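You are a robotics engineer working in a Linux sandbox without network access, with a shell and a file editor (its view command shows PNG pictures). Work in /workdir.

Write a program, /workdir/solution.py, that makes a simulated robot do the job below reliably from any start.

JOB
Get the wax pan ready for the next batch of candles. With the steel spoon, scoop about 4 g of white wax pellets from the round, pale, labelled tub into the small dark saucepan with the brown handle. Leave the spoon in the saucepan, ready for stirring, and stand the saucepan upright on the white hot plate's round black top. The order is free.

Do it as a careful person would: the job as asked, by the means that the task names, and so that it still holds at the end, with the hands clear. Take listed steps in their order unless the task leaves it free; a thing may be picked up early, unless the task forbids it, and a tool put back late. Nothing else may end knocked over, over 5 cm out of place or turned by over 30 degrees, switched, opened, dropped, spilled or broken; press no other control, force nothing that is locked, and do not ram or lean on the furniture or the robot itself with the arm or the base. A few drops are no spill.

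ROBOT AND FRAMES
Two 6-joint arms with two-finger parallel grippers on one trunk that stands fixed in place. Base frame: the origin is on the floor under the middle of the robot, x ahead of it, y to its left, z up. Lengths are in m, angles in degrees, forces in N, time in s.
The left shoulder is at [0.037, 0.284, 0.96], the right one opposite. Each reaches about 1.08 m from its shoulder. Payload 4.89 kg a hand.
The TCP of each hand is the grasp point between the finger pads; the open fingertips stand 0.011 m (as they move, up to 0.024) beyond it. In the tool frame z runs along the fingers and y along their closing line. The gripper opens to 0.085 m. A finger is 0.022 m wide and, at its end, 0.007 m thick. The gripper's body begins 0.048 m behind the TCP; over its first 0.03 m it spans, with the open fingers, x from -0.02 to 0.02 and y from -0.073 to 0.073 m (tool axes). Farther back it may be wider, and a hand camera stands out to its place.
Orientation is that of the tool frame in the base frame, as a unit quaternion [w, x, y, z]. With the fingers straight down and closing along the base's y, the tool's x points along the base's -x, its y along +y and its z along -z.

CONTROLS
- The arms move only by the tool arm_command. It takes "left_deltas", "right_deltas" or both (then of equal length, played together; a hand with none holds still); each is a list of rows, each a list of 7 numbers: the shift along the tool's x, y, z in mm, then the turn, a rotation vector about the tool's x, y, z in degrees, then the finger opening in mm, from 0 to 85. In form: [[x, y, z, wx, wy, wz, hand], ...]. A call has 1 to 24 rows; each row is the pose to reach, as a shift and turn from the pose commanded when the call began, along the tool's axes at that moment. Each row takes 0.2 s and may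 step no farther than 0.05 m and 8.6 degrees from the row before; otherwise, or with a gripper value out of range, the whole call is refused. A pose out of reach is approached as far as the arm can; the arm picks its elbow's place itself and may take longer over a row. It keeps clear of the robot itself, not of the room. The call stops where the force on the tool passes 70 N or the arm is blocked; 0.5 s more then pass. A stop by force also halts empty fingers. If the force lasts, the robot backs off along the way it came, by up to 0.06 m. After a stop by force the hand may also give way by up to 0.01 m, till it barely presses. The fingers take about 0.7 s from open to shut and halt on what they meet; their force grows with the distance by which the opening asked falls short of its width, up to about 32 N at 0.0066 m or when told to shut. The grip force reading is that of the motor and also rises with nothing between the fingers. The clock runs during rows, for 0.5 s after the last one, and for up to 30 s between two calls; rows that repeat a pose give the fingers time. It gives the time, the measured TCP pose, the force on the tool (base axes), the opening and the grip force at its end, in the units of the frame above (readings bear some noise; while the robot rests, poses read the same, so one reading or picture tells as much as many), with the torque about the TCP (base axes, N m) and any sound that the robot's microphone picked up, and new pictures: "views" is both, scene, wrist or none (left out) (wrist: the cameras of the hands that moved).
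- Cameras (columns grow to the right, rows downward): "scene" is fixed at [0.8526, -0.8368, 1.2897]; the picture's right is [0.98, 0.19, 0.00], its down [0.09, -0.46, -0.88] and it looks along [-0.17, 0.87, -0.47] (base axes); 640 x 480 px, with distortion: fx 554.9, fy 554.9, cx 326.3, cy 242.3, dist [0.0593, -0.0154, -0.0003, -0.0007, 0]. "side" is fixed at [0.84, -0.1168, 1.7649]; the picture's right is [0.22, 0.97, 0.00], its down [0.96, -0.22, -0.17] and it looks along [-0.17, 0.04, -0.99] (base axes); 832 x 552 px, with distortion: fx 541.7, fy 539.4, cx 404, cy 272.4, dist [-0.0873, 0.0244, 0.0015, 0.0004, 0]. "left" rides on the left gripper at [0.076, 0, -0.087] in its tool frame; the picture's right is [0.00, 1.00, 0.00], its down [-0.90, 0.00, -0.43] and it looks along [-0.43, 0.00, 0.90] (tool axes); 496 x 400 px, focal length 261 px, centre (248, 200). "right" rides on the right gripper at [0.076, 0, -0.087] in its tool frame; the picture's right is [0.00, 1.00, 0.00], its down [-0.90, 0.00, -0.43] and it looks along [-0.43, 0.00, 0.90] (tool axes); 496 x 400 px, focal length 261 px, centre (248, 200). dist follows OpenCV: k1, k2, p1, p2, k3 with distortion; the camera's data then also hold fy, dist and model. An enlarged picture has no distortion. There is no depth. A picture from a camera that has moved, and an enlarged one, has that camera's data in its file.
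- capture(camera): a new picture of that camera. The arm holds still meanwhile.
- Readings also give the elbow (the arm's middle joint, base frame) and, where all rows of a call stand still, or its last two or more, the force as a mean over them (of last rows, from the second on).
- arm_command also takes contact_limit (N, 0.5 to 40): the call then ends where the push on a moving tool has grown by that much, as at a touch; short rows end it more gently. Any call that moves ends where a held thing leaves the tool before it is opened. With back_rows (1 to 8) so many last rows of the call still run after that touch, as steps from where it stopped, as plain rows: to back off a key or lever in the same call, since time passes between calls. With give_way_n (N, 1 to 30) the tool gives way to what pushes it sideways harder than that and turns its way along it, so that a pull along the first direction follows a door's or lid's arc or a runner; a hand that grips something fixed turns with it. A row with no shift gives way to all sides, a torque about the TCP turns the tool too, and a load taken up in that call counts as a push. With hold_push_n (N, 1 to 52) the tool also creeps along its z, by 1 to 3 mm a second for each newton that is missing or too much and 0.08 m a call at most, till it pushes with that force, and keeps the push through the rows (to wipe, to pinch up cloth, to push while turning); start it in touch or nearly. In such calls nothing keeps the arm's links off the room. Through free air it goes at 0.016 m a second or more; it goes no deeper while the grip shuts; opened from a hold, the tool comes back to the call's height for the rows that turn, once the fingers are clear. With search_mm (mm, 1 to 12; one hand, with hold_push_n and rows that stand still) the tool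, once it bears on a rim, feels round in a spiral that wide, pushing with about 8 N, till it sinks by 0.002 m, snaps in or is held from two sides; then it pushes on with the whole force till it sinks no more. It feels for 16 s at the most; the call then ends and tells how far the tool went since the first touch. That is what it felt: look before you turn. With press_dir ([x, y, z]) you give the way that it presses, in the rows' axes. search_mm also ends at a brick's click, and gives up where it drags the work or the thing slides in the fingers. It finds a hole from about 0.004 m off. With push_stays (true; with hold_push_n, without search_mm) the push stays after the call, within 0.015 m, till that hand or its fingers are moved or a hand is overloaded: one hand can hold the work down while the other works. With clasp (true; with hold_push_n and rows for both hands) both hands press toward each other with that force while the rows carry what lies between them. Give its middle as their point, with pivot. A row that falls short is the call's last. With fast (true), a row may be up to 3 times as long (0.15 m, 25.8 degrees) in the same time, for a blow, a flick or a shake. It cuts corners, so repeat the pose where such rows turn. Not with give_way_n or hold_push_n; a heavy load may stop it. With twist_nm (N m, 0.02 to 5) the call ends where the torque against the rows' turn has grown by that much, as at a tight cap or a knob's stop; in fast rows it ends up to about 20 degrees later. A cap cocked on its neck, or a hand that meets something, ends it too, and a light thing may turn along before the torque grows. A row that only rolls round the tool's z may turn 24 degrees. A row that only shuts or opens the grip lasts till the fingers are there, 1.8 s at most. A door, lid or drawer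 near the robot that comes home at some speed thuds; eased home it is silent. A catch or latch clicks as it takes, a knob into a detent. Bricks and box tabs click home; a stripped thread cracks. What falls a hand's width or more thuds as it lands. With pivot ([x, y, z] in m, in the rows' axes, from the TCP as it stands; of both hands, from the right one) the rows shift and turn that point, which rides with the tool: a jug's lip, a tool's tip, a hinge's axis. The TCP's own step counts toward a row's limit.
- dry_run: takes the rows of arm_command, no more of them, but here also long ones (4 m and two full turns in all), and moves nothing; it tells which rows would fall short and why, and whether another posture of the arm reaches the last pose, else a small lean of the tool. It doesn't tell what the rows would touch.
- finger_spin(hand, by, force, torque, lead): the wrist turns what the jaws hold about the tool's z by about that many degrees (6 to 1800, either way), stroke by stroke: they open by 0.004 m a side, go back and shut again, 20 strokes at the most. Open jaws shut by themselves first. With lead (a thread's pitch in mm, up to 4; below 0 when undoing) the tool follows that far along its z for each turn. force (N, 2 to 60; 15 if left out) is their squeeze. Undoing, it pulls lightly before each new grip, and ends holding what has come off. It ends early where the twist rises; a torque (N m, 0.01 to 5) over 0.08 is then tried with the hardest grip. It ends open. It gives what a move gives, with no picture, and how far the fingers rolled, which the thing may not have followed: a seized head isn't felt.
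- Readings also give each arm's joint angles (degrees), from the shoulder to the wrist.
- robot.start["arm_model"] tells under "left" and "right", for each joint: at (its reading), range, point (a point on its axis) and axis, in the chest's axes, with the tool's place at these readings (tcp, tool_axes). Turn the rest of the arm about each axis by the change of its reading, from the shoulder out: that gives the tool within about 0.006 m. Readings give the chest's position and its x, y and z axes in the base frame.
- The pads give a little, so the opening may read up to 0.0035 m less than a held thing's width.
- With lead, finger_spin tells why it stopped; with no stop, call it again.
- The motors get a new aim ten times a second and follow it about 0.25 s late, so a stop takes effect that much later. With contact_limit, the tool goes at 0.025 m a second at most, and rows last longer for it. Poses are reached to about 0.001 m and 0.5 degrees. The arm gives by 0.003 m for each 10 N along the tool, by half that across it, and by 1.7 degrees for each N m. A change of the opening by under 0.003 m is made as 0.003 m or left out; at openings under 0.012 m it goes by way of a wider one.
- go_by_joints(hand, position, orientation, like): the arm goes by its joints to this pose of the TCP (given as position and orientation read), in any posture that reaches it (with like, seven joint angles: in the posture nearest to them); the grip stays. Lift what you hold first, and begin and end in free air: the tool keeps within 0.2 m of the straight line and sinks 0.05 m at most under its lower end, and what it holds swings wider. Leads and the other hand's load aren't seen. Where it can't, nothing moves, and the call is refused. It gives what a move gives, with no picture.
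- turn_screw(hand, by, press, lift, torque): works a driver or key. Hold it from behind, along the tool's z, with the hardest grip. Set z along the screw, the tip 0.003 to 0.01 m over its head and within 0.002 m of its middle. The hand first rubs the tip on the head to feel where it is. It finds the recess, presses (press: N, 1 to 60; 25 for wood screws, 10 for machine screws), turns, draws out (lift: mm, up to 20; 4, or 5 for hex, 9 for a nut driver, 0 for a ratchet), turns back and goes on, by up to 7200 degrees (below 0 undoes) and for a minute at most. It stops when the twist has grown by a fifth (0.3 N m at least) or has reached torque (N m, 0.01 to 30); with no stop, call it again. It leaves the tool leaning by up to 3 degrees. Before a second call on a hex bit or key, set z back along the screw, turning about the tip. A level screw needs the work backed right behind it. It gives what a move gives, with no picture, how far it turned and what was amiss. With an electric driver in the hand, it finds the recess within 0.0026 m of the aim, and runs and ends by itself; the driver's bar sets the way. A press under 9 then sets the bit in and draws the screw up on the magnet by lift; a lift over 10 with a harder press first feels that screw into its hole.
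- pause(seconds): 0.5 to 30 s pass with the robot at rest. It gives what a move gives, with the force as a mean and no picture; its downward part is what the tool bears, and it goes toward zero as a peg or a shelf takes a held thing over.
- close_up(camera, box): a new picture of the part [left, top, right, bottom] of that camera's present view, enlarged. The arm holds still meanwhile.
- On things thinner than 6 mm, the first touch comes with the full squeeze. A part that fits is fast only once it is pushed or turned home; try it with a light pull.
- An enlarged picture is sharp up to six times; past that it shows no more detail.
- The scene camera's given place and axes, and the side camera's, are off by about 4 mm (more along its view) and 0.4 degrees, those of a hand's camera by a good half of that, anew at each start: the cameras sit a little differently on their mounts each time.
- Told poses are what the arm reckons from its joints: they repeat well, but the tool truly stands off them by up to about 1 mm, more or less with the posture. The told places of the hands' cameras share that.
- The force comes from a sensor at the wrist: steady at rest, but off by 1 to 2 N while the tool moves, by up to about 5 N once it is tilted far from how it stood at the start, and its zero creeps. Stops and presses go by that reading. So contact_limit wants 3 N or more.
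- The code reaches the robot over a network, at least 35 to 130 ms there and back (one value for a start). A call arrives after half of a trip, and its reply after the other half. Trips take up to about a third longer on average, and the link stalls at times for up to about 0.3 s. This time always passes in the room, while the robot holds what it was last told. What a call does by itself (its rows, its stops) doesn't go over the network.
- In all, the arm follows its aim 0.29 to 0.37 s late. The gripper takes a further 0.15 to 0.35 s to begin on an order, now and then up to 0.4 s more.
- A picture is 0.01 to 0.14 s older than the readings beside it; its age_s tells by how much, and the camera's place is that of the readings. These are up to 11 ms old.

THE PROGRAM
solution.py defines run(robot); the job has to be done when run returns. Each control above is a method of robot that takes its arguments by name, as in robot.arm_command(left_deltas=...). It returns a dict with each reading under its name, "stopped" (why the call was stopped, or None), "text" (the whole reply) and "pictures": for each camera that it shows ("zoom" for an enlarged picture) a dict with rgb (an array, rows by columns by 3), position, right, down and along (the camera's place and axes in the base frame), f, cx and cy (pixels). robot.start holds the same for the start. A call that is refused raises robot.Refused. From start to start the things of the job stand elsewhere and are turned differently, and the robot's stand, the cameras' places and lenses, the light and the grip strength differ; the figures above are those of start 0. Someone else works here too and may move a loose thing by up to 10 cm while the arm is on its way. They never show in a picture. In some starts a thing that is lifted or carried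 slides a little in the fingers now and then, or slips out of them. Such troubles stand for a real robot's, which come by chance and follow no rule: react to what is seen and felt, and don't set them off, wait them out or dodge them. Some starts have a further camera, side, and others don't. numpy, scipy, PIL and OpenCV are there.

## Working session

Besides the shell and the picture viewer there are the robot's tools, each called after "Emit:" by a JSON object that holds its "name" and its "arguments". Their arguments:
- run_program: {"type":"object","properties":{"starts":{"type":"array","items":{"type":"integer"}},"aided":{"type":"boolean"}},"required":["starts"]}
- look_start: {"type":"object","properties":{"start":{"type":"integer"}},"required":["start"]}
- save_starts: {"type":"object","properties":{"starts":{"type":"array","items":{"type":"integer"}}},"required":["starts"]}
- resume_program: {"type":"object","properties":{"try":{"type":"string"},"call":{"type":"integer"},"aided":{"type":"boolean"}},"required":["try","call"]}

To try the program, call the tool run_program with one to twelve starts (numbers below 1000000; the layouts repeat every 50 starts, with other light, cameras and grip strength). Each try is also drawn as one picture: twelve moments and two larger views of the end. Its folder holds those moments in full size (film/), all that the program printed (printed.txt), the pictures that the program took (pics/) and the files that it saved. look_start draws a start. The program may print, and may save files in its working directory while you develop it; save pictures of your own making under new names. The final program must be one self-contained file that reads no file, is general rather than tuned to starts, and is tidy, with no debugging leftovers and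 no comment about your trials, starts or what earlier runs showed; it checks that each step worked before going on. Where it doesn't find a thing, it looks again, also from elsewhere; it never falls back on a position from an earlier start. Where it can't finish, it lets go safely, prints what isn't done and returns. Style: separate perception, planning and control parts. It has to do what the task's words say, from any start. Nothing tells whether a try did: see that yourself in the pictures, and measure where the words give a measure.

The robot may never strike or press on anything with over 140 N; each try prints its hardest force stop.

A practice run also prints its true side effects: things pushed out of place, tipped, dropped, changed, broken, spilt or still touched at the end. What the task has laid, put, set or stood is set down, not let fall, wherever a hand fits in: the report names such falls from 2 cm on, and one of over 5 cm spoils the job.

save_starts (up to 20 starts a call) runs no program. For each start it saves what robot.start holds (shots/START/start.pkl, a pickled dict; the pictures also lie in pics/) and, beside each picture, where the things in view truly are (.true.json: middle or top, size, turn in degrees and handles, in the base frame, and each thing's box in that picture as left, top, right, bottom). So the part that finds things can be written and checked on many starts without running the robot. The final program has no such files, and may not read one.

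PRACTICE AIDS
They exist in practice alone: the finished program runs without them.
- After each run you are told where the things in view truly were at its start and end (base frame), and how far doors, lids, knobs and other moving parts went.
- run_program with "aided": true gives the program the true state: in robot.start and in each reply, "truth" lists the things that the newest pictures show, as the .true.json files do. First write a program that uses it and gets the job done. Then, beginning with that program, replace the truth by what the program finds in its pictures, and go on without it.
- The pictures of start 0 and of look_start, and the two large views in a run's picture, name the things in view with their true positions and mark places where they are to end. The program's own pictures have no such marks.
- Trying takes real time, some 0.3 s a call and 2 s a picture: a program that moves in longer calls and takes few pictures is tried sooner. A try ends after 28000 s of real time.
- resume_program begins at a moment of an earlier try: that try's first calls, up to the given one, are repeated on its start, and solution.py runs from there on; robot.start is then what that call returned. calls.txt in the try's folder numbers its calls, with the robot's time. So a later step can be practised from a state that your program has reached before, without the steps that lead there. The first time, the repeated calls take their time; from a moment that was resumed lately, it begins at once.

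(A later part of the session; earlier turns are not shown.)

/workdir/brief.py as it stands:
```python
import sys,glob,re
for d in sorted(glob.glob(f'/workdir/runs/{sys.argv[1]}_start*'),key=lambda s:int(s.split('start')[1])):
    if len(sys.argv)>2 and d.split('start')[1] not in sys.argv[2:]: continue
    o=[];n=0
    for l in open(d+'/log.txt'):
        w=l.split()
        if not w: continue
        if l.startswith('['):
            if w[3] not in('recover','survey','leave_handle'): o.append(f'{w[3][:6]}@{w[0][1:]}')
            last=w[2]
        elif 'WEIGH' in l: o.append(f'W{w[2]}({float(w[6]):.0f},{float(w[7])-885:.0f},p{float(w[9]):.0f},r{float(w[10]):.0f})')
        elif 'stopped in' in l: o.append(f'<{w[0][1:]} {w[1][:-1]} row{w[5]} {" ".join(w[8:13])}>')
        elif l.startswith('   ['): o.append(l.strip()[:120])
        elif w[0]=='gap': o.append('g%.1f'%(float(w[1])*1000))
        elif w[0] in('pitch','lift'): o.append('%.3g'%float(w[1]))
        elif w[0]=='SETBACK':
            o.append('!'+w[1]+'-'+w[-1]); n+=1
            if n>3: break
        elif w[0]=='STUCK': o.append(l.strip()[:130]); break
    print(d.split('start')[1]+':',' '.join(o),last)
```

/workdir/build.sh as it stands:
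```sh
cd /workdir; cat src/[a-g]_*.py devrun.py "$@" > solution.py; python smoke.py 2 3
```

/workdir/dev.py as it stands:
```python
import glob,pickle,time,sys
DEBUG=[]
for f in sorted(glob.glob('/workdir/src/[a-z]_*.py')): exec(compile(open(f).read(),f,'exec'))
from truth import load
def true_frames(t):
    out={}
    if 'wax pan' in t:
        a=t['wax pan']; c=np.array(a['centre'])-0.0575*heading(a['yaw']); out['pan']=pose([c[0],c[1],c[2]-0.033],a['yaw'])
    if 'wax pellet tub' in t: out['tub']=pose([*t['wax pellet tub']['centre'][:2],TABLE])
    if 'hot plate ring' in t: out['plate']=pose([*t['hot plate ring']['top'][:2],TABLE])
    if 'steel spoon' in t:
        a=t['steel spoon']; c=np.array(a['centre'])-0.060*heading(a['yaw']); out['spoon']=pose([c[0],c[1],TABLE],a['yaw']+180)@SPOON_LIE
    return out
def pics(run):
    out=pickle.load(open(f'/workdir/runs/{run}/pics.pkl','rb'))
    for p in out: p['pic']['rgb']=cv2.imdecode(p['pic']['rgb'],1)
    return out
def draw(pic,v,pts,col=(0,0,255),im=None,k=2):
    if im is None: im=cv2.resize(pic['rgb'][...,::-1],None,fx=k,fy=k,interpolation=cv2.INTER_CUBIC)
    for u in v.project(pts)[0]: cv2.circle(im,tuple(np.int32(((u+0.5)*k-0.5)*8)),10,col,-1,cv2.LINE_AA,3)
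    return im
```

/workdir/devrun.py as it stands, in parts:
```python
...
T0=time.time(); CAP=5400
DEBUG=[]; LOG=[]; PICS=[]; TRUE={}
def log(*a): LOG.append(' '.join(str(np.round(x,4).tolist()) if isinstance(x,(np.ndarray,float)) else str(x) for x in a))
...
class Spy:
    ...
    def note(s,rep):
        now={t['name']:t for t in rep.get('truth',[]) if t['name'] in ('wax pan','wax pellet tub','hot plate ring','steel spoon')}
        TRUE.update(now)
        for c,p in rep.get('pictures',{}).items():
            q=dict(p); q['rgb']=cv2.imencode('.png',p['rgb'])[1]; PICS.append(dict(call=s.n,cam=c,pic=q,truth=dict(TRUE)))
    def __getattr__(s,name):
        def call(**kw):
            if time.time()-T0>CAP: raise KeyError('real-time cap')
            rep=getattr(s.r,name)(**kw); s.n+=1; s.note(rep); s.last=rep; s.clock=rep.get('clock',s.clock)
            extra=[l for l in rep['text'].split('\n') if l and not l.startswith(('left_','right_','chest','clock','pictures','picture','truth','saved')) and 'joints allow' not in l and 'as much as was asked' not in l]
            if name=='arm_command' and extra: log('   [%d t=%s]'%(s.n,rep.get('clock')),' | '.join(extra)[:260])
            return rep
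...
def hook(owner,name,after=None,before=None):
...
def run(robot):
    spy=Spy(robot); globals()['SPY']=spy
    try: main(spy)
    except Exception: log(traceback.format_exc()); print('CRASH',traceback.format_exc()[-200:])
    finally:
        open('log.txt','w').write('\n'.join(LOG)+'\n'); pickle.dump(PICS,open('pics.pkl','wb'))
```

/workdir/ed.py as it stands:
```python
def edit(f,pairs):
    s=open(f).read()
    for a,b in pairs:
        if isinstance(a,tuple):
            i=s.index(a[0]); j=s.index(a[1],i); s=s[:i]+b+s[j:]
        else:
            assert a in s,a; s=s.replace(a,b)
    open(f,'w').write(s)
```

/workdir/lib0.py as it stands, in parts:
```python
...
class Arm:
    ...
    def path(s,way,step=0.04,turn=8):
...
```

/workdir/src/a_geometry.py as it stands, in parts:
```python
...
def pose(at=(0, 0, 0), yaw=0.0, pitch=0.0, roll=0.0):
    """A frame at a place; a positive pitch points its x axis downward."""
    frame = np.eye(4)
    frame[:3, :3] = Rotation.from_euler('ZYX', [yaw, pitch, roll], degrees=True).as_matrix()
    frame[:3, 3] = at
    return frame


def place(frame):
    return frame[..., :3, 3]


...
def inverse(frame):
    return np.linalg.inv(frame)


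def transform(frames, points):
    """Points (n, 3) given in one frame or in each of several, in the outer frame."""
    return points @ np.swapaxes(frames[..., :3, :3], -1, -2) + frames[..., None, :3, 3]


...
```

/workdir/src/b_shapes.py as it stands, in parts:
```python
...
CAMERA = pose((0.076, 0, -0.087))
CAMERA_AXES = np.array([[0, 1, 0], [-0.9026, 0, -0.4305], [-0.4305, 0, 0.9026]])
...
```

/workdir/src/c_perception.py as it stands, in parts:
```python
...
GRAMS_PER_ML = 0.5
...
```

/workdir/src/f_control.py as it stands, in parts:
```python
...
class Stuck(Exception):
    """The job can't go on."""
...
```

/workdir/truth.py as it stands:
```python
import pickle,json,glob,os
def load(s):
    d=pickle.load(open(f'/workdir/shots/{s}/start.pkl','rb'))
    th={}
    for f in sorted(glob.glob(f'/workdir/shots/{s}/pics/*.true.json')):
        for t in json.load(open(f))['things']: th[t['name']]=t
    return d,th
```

```bash
cd /workdir; for s in 10 5; do echo == $s; head -75 runs/027_start$s/log.txt | cut -c1-150; done; python brief.py 027 4
```

```text
== 10
[0 t=0 r=0] survey
  find tub 748.2 -234.1 760.0 0.0 0.0 0.0 best agree 0.87 true 754.0 -236.0 760.0 0.0 0.0 0.0
  find pan 754.0 -10.8 760.0 111.7 0.0 0.0 best agree 0.93 true 758.5 -9.9 760.0 113.0 0.0 0.0
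  find plate 955.4 4.6 760.0 0.0 0.0 0.0 best agree 0.97 true 958.0 -1.0 760.0 0.0 0.0 0.0
  find spoon 882.9 -94.4 771.5 93.0 0.0 13.5 best agree 0.72 true 888.0 -97.0 771.5 90.0 0.0 0.0
[10 t=13 r=49] park_spoon
[10 t=13 r=49] near_spoon
  track spoon agree 0.49 [4.8, 1.3, 0.0] true [-0.4, 3.9, 0.0]
[12 t=41 r=80] pinch_neck
  feel True [0.3, 0.1, 6.4]
  gap 0.0127
  feel True [-0.2, 0.2, 5.4]
[19 t=57 r=110] leave 0.026
[21 t=60 r=116] near_spoon
  track spoon agree 0.89 [0.3, -3.1, 0.0] true [1.3, 0.9, 0.0]
[24 t=69 r=133] hand_over
[24 t=69 r=133] pinch_neck
  feel True [0.0, 0.4, 6.5]
  gap 0.0133
  gap 0.0044
  [45] WEIGH 0.00 agree 0.91 643.8 -237.9 878.2 86.4 26.9 -1.3
[45 t=112 r=215] scoop 4.0
  yaw 105 drift [0.0, 0.0, 0.0]
  track tub agree 0.89 [2.8, -4.3, 0.0] true [-3.0, -2.4, 0.0]
  lift 0.001
  [58] WEIGH 4.22 agree 0.67 642.9 -246.4 881.3 92.2 27.2 -0.9
  PILE [0.66, 0.23, 0.76] 0.0845 4.2208
  [70] WEIGH 0.00 agree 0.91 638.4 -239.4 877.8 91.8 26.5 3.2
STUCK cal [('work', 1047), ('cal_end', 1442)]
== 5
[0 t=0 r=0] survey
  find tub 682.6 -37.1 760.0 0.0 0.0 0.0 best agree 0.88 true 682.0 -35.0 760.0 0.0 0.0 0.0
  find pan 799.3 155.7 760.0 -176.5 0.0 0.0 best agree 0.92 true 800.4 158.0 760.0 -177.0 0.0 0.0
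  find plate 947.1 95.6 760.0 0.0 0.0 0.0 best agree 0.97 true 955.0 95.0 760.0 0.0 0.0 0.0
  find spoon 888.6 -4.2 771.5 95.2 -0.0 -13.5 best agree 0.78 true 892.7 -7.3 771.5 96.0 0.0 0.0
[13 t=47 r=93] take_handle
  feel False [-0.3, -0.8, -0.3]
  gap 0.0176
[18 t=62 r=155] leave 0.045
[21 t=68 r=166] park_spoon
[21 t=68 r=166] near_spoon
  track spoon agree 0.79 [4.1, -2.7, 0.0] true [-0.0, 0.4, 0.0]
[23 t=72 r=177] pinch_neck
  feel True [-0.5, 0.5, 6.7]
  gap 0.0136
  feel False [-0.1, -0.1, 0.6]
[29 t=90 r=205] leave 0.026
[31 t=93 r=210] near_spoon
  track spoon agree 0.92 [-2.9, -0.3, 0.0] true [-2.5, -0.7, 0.0]
[34 t=101 r=224] hand_over
[34 t=101 r=224] pinch_neck
  feel True [-0.4, -0.4, 6.4]
  gap 0.0132
  gap 0.0024
  [55] WEIGH 0.00 agree 0.94 719.9 -102.3 882.6 90.8 26.8 0.7
[55 t=145 r=320] scoop 4.0
  yaw 105 drift [0.0, 0.0, 0.0]
  track tub agree 0.90 [-0.1, 4.0, 0.0] true [0.5, 1.9, 0.0]
  lift 0.001
  [68] WEIGH 3.43 agree 0.71 720.0 -103.2 881.8 90.6 25.8 1.1
  PILE [0.7, -0.25, 0.76] 0.0913 3.4336
  [79] WEIGH 0.00 agree 0.81 722.4 -100.2 881.0 93.2 33.4 4.4
[79 t=201 r=500] scoop 0.5664
  yaw 75 drift [-0.0, 4.0, 0.0]
  track tub agree 0.85 [-1.6, 8.0, 0.0] true [0.9, 0.9, 0.0]
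  lift 0.0068
   [82 t=206.3] stopped in row 8 (right hand): the held thing left the tool; the commanded pose is now the measured one
SETBACK spoon slipped out of the fingers
[82 t=206 r=514] recover spoon
[82 t=206 r=514] survey
  find tub 680.2 -28.3 760.0 0.0 0.0 0.0 best agree 0.81 true 680.0 -26.0 760.0 0.0 0.0 0.0
  find pan 701.0 116.0 760.0 110.7 0.0 0.0 best agree 0.94 true 700.7 118.0 760.0 110.0 0.0 0.0
  find plate 946.9 95.5 760.0 0.0 0.0 0.0 best agree 0.97 true 955.0 95.0 760.0 0.0 0.0 0.0
  find spoon 704.4 -78.2 771.5 145.3 0.0 -13.5 best agree 0.60 true 662.4 -28.5 771.5 158.0 0.0 0.0
[92 t=224 r=581] park_spoon
[92 t=224 r=581] near_spoon
  track spoon agree 0.08 None true None
SETBACK spoon is no longer in its place
[94 t=250 r=624] recover spoon
[95 t=251 r=627] survey
  find tub 678.1 -28.2 760.0 0.0 0.0 0.0 best agree 0.81 true 680.0 -26.0 760.0 0.0 0.0 0.0
  find pan 701.0 116.0 760.0 110.8 0.0 0.0 best agree 0.95 true 700.7 118.0 760.0 110.0 0.0 0.0
  find plate 947.1 95.6 760.0 0.0 0.0 0.0 best agree 0.97 true 955.0 95.0 760.0 0.0 0.0 0.0
  find spoon 702.6 -75.6 771.5 145.5 0.0 -13.5 best agree 0.57 true 662.4 -28.5 771.5 158.0 0.0 0.0
[105 t=270 r=684] park_spoon
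[105 t=270 r=684] near_spoon
  track spoon agree 0.11 None true None
SETBACK spoon is no longer in its place
[107 t=296 r=722] recover spoon
[108 t=297 r=725] survey
  find tub 678.0 -28.6 760.0 0.0 0.0 0.0 best agree 0.81 true 680.0 -26.0 760.0 0.0 0.0 0.0
  find pan 700.9 115.5 760.0 110.8 0.0 0.0 best agree 0.94 true 700.7 118.0 760.0 110.0 0.0 0.0
  find plate 947.3 95.5 760.0 0.0 0.0 0.0 best agree 0.98 true 955.0 95.0 760.0 0.0 0.0 0.0
  find spoon 702.2 -75.7 771.5 146.0 0.0 0.0 best agree 0.60 true 662.4 -28.5 771.5 158.0 0.0 0.0
[118 t=314 r=778] park_spoon
[118 t=314 r=778] near_spoon
  track spoon agree 0.11 None true None
SETBACK spoon is no longer in its place
[120 t=340 r=814] recover spoon
[121 t=341 r=817] survey
  find tub 678.2 -28.5 760.0 0.0 0.0 0.0 best agree 0.81 true 680.0 -26.0 760.0 0.0 0.0 0.0
  find pan 700.6 115.3 760.0 110.4 0.0 0.0 best agree 0.95 true 700.7 118.0 760.0 110.0 0.0 0.0
  find plate 947.5 95.5 760.0 0.0 0.0 0.0 best agree 0.97 true 955.0 95.0 760.0 0.0 0.0 0.0
  find spoon 714.3 -82.6 771.5 145.7 0.0 0.0 best agree 0.58 true 662.4 -28.5 771.5 158.0 0.0 0.0
[131 t=359 r=872] park_spoon
4: take_h@13 g17.5 leave@17 park_s@20 near_s@20 pinch_@22 g12.7 leave@28 near_s@30 hand_o@34 pinch_@34 g13.7 g2.4 W0.00(-177,-5,p27,r0) scoop@55 0.001 W3.51(-177,-4,p27,r-0) W0.00(-177,-5,p27,r-0) scoop@79 0.007 W2.86(-178,-6,p27,r0) shed@92 80 W0.30(-176,-5,p27,r-0) W0.00(-177,-5,p27,r0) STUCK cal [('work', 1047), ('cal_end', 1442)] r=534]
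```

```bash
cd /workdir && cat > /tmp/v.py <<'EOF'
import sys; sys.path.insert(0,'/workdir')
from dev import *
run=sys.argv[1]; calls=eval(sys.argv[2]); cols=int(sys.argv[3]) if len(sys.argv)>3 else 3; W=int(sys.argv[4]) if len(sys.argv)>4 else 400
P=pics(run); print([(p['call'],p['cam'][0]) for p in P][:90] if not calls else '')
ims=[]
for p in P:
    if p['call'] in calls:
        im=cv2.resize(p['pic']['rgb'][...,::-1],(W,int(W*0.8)),interpolation=cv2.INTER_AREA); cv2.putText(im,'%d %s'%(p['call'],p['cam']),(5,20),0,0.6,(0,255,0),2); ims.append(im)
if ims:
    while len(ims)%cols: ims.append(ims[0]*0)
    cv2.imwrite('/workdir/tmp/v.png',np.vstack([np.hstack(ims[i:i+cols]) for i in range(0,len(ims),cols)]))
EOF
cp /tmp/v.py v.py; python v.py 027_start5 "[]"; sed -n 68,83p runs/027_start5/calls.txt | cut -c1-150
```

```text
[(0, 's'), (0, 'r'), (0, 'l'), (0, 's'), (3, 'l'), (5, 'l'), (8, 'r'), (10, 'r'), (13, 'l'), (23, 'r'), (34, 'l'), (41, 'r'), (50, 'z'), (52, 'z'), (54, 'z'), (57, 'r'), (63, 'z'), (65, 'z'), (67, 'z'), (74, 'z'), (76, 'z'), (78, 'z'), (81, 'r'), (85, 'l'), (87, 'l'), (90, 'r'), (92, 'r'), (94, 'r'), (98, 'l'), (100, 'l'), (103, 'r'), (105, 'r'), (107, 'r'), (111, 'l'), (113, 'l'), (116, 'r'), (118, 'r'), (120, 'r'), (124, 'l'), (126, 'l'), (129, 'r'), (131, 'r'), (133, 'r'), (137, 'l'), (139, 'l'), (142, 'r'), (144, 'r'), (146, 'r'), (150, 'l'), (152, 'l'), (155, 'r'), (157, 'r'), (159, 'r'), (163, 'l'), (165, 'l'), (168, 'r'), (170, 'r'), (172, 'r'), (176, 'l'), (178, 'l'), (181, 'r'), (183, 'r'), (185, 'r'), (189, 'l'), (191, 'l'), (194, 'r'), (196, 'r'), (198, 'r')]
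68 174.1 s arm_command
69 177.8 s arm_command
70 183.1 s arm_command
71 187.2 s arm_command
72 189.5 s arm_command
73 194.5 s arm_command
74 194.6 s close_up
75 196.4 s arm_command
76 196.5 s close_up
77 197.4 s arm_command
78 197.6 s close_up
79 201.7 s arm_command
80 203.9 s arm_command
81 204.0 s capture
82 206.3 s arm_command
83 209.4 s arm_command
```

```bash
cd /workdir && python v.py 027_start5 "[41,57,81,52,65,76]" 3 460
```

```text
(no output)
```

View /workdir/tmp/v.png

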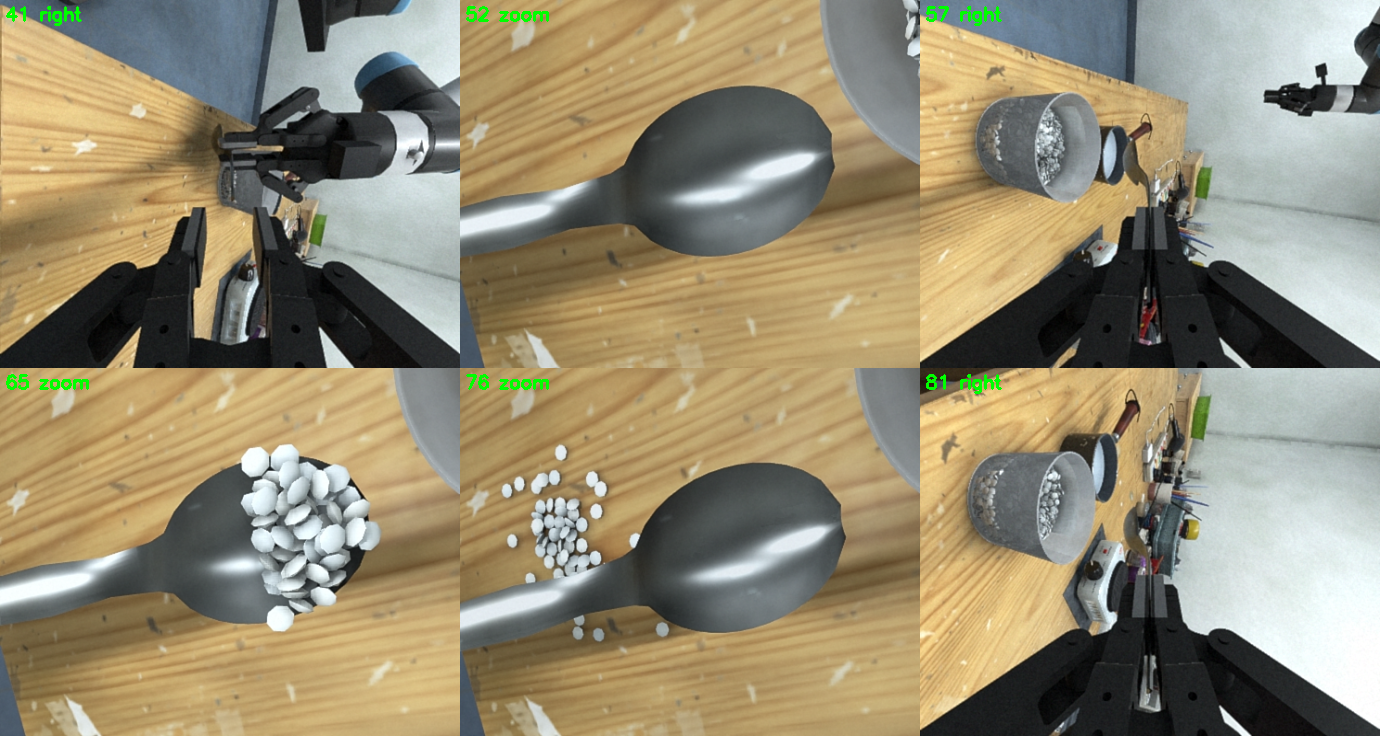

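```bash
cd /workdir && cat > /tmp/a.py <<'EOF'
import sys; sys.path.insert(0,'/workdir')
from dev import *
for run in sys.argv[1:]:
  print(run)
  for p in pics(run):
    if 40<p['call']<90 :
        t=p['truth'].get('steel spoon'); 
        s=''
        if p['cam']=='right':
            v=p['pic']; ax=np.array([v['right'],v['down'],v['along']]); R=ax.T@CAMERA_AXES; T=pose(np.array(v['position'])-R@place(CAMERA)); T[:3,:3]=R
            s=(transform(inverse(T),np.array([t['centre']]))[0]*1000).round(1)
        print(p['call'],p['cam'],{k:t[k] for k in t if k not in('name','box','handles')},s)
EOF
python /tmp/a.py 027_start5 027_start10 | cut -c1-220; python v.py 027_start5 "[57,81]" 2 700
```

```text
027_start5
41 right {'centre': [0.658, -0.197, 0.819], 'size': [0.172, 0.041, 0.017], 'yaw': -66.0, 'tilt': 35, 'foot_top_z': [0.763, 0.875]} [ -1.9  -4.4 137.4]
50 zoom {'centre': [0.721, -0.157, 0.904], 'size': [0.172, 0.041, 0.017], 'yaw': -89.0, 'tilt': 27, 'foot_top_z': [0.858, 0.951]} 
52 zoom {'centre': [0.721, -0.157, 0.905], 'size': [0.172, 0.041, 0.017], 'yaw': -89.0, 'tilt': 27, 'foot_top_z': [0.858, 0.951]} 
54 zoom {'centre': [0.721, -0.157, 0.905], 'size': [0.172, 0.041, 0.017], 'yaw': -89.0, 'tilt': 27, 'foot_top_z': [0.858, 0.951]} 
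57 right {'centre': [0.7, -0.1, 0.93], 'size': [0.172, 0.041, 0.017], 'yaw': -75.0, 'tilt': 26, 'foot_top_z': [0.884, 0.977]} [-0.5 -7.  57.8]
63 zoom {'centre': [0.72, -0.157, 0.904], 'size': [0.172, 0.041, 0.017], 'yaw': -89.0, 'tilt': 27, 'foot_top_z': [0.857, 0.951]} 
65 zoom {'centre': [0.721, -0.158, 0.904], 'size': [0.172, 0.041, 0.017], 'yaw': -88.0, 'tilt': 27, 'foot_top_z': [0.858, 0.951]} 
67 zoom {'centre': [0.721, -0.158, 0.904], 'size': [0.172, 0.041, 0.017], 'yaw': -88.0, 'tilt': 27, 'foot_top_z': [0.858, 0.951]} 
74 zoom {'centre': [0.727, -0.154, 0.904], 'size': [0.172, 0.041, 0.017], 'yaw': -85.0, 'tilt': 28, 'foot_top_z': [0.855, 0.953]} 
76 zoom {'centre': [0.727, -0.154, 0.904], 'size': [0.172, 0.041, 0.017], 'yaw': -85.0, 'tilt': 28, 'foot_top_z': [0.855, 0.953]} 
78 zoom {'centre': [0.727, -0.154, 0.904], 'size': [0.172, 0.041, 0.017], 'yaw': -85.0, 'tilt': 28, 'foot_top_z': [0.855, 0.953]} 
81 right {'centre': [0.666, -0.098, 0.926], 'size': [0.172, 0.041, 0.017], 'yaw': -102.0, 'tilt': 22, 'foot_top_z': [0.886, 0.966]} [-5.7 -6.4 58.7]
85 left {'centre': [0.718, -0.051, 0.827], 'size': [0.172, 0.041, 0.017], 'yaw': -22.0, 'tilt': 31, 'foot_top_z': [0.774, 0.88]} 
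87 left {'centre': [0.718, -0.051, 0.827], 'size': [0.172, 0.041, 0.017], 'yaw': -22.0, 'tilt': 31, 'foot_top_z': [0.774, 0.88]} 
027_start10
42 zoom {'centre': [0.64, -0.296, 0.904], 'size': [0.172, 0.041, 0.017], 'yaw': -93.0, 'tilt': 27, 'foot_top_z': [0.857, 0.95]} 
44 zoom {'centre': [0.64, -0.296, 0.904], 'size': [0.172, 0.041, 0.017], 'yaw': -93.0, 'tilt': 27, 'foot_top_z': [0.857, 0.95]} 
47 right {'centre': [0.765, -0.298, 0.931], 'size': [0.172, 0.041, 0.017], 'yaw': -73.0, 'tilt': 26, 'foot_top_z': [0.885, 0.977]} [-2.1 -7.1 55.9]
53 zoom {'centre': [0.644, -0.305, 0.906], 'size': [0.172, 0.041, 0.017], 'yaw': -88.0, 'tilt': 26, 'foot_top_z': [0.86, 0.953]} 
55 zoom {'centre': [0.645, -0.304, 0.906], 'size': [0.172, 0.041, 0.017], 'yaw': -88.0, 'tilt': 26, 'foot_top_z': [0.86, 0.953]} 
57 zoom {'centre': [0.644, -0.304, 0.906], 'size': [0.172, 0.041, 0.017], 'yaw': -88.0, 'tilt': 26, 'foot_top_z': [0.86, 0.953]} 
65 zoom {'centre': [0.639, -0.298, 0.903], 'size': [0.172, 0.041, 0.017], 'yaw': -88.0, 'tilt': 26, 'foot_top_z': [0.856, 0.949]} 
67 zoom {'centre': [0.639, -0.298, 0.903], 'size': [0.172, 0.041, 0.017], 'yaw': -88.0, 'tilt': 26, 'foot_top_z': [0.856, 0.949]} 
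69 zoom {'centre': [0.64, -0.298, 0.903], 'size': [0.172, 0.041, 0.017], 'yaw': -88.0, 'tilt': 26, 'foot_top_z': [0.856, 0.949]} 
72 zoom {'centre': [0.639, -0.298, 0.902], 'size': [0.172, 0.041, 0.017], 'yaw': -88.0, 'tilt': 26, 'foot_top_z': [0.856, 0.949]} 
```

View /workdir/tmp/v.png

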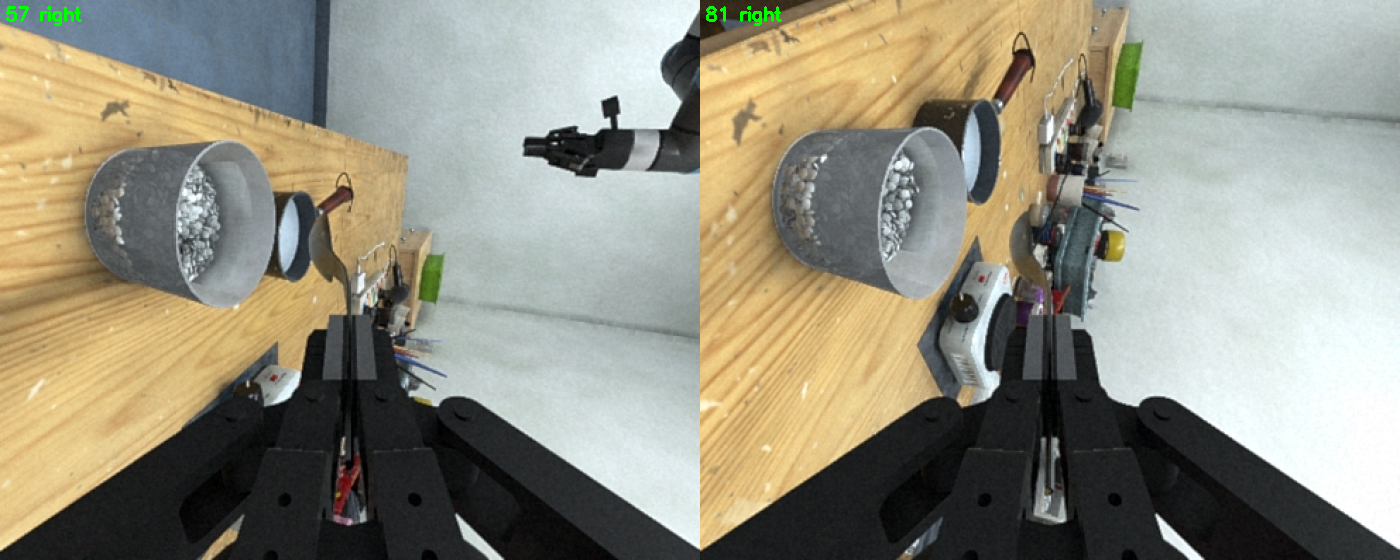

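```bash
cd /workdir && python - <<'EOF'
from ed import edit
edit('devrun.py',[("s.note(rep); s.last=rep;","s.note(rep); s.last=rep; TRACE.append(dict(n=s.n,name=name,hand=[k[:-7] for k in kw if k.endswith('_deltas')],**{k:v for k,v in rep.items() if k.startswith(('left_','right_','clock','stopped','sound'))}));"),
("DEBUG=[];","DEBUG=[]; TRACE=[];"),("pickle.dump(PICS,open('pics.pkl','wb'))","pickle.dump(PICS,open('pics.pkl','wb')); pickle.dump(TRACE,open('trace.pkl','wb'))")])
open('cal.py','a').write('''
def once(j,n):
    j.n=getattr(j,'n',0)+1
    if j.n>2 and n: raise Stuck('cal')
hook(Job,'recover',None,once); GRAMS_PER_ML=0.55
''')
EOF
sh build.sh cal.py
```

```text
2 est 4.03
Stopping: cal.
Done, with about 4.0 g of pellets.
     198 80 sc sh sh po
```

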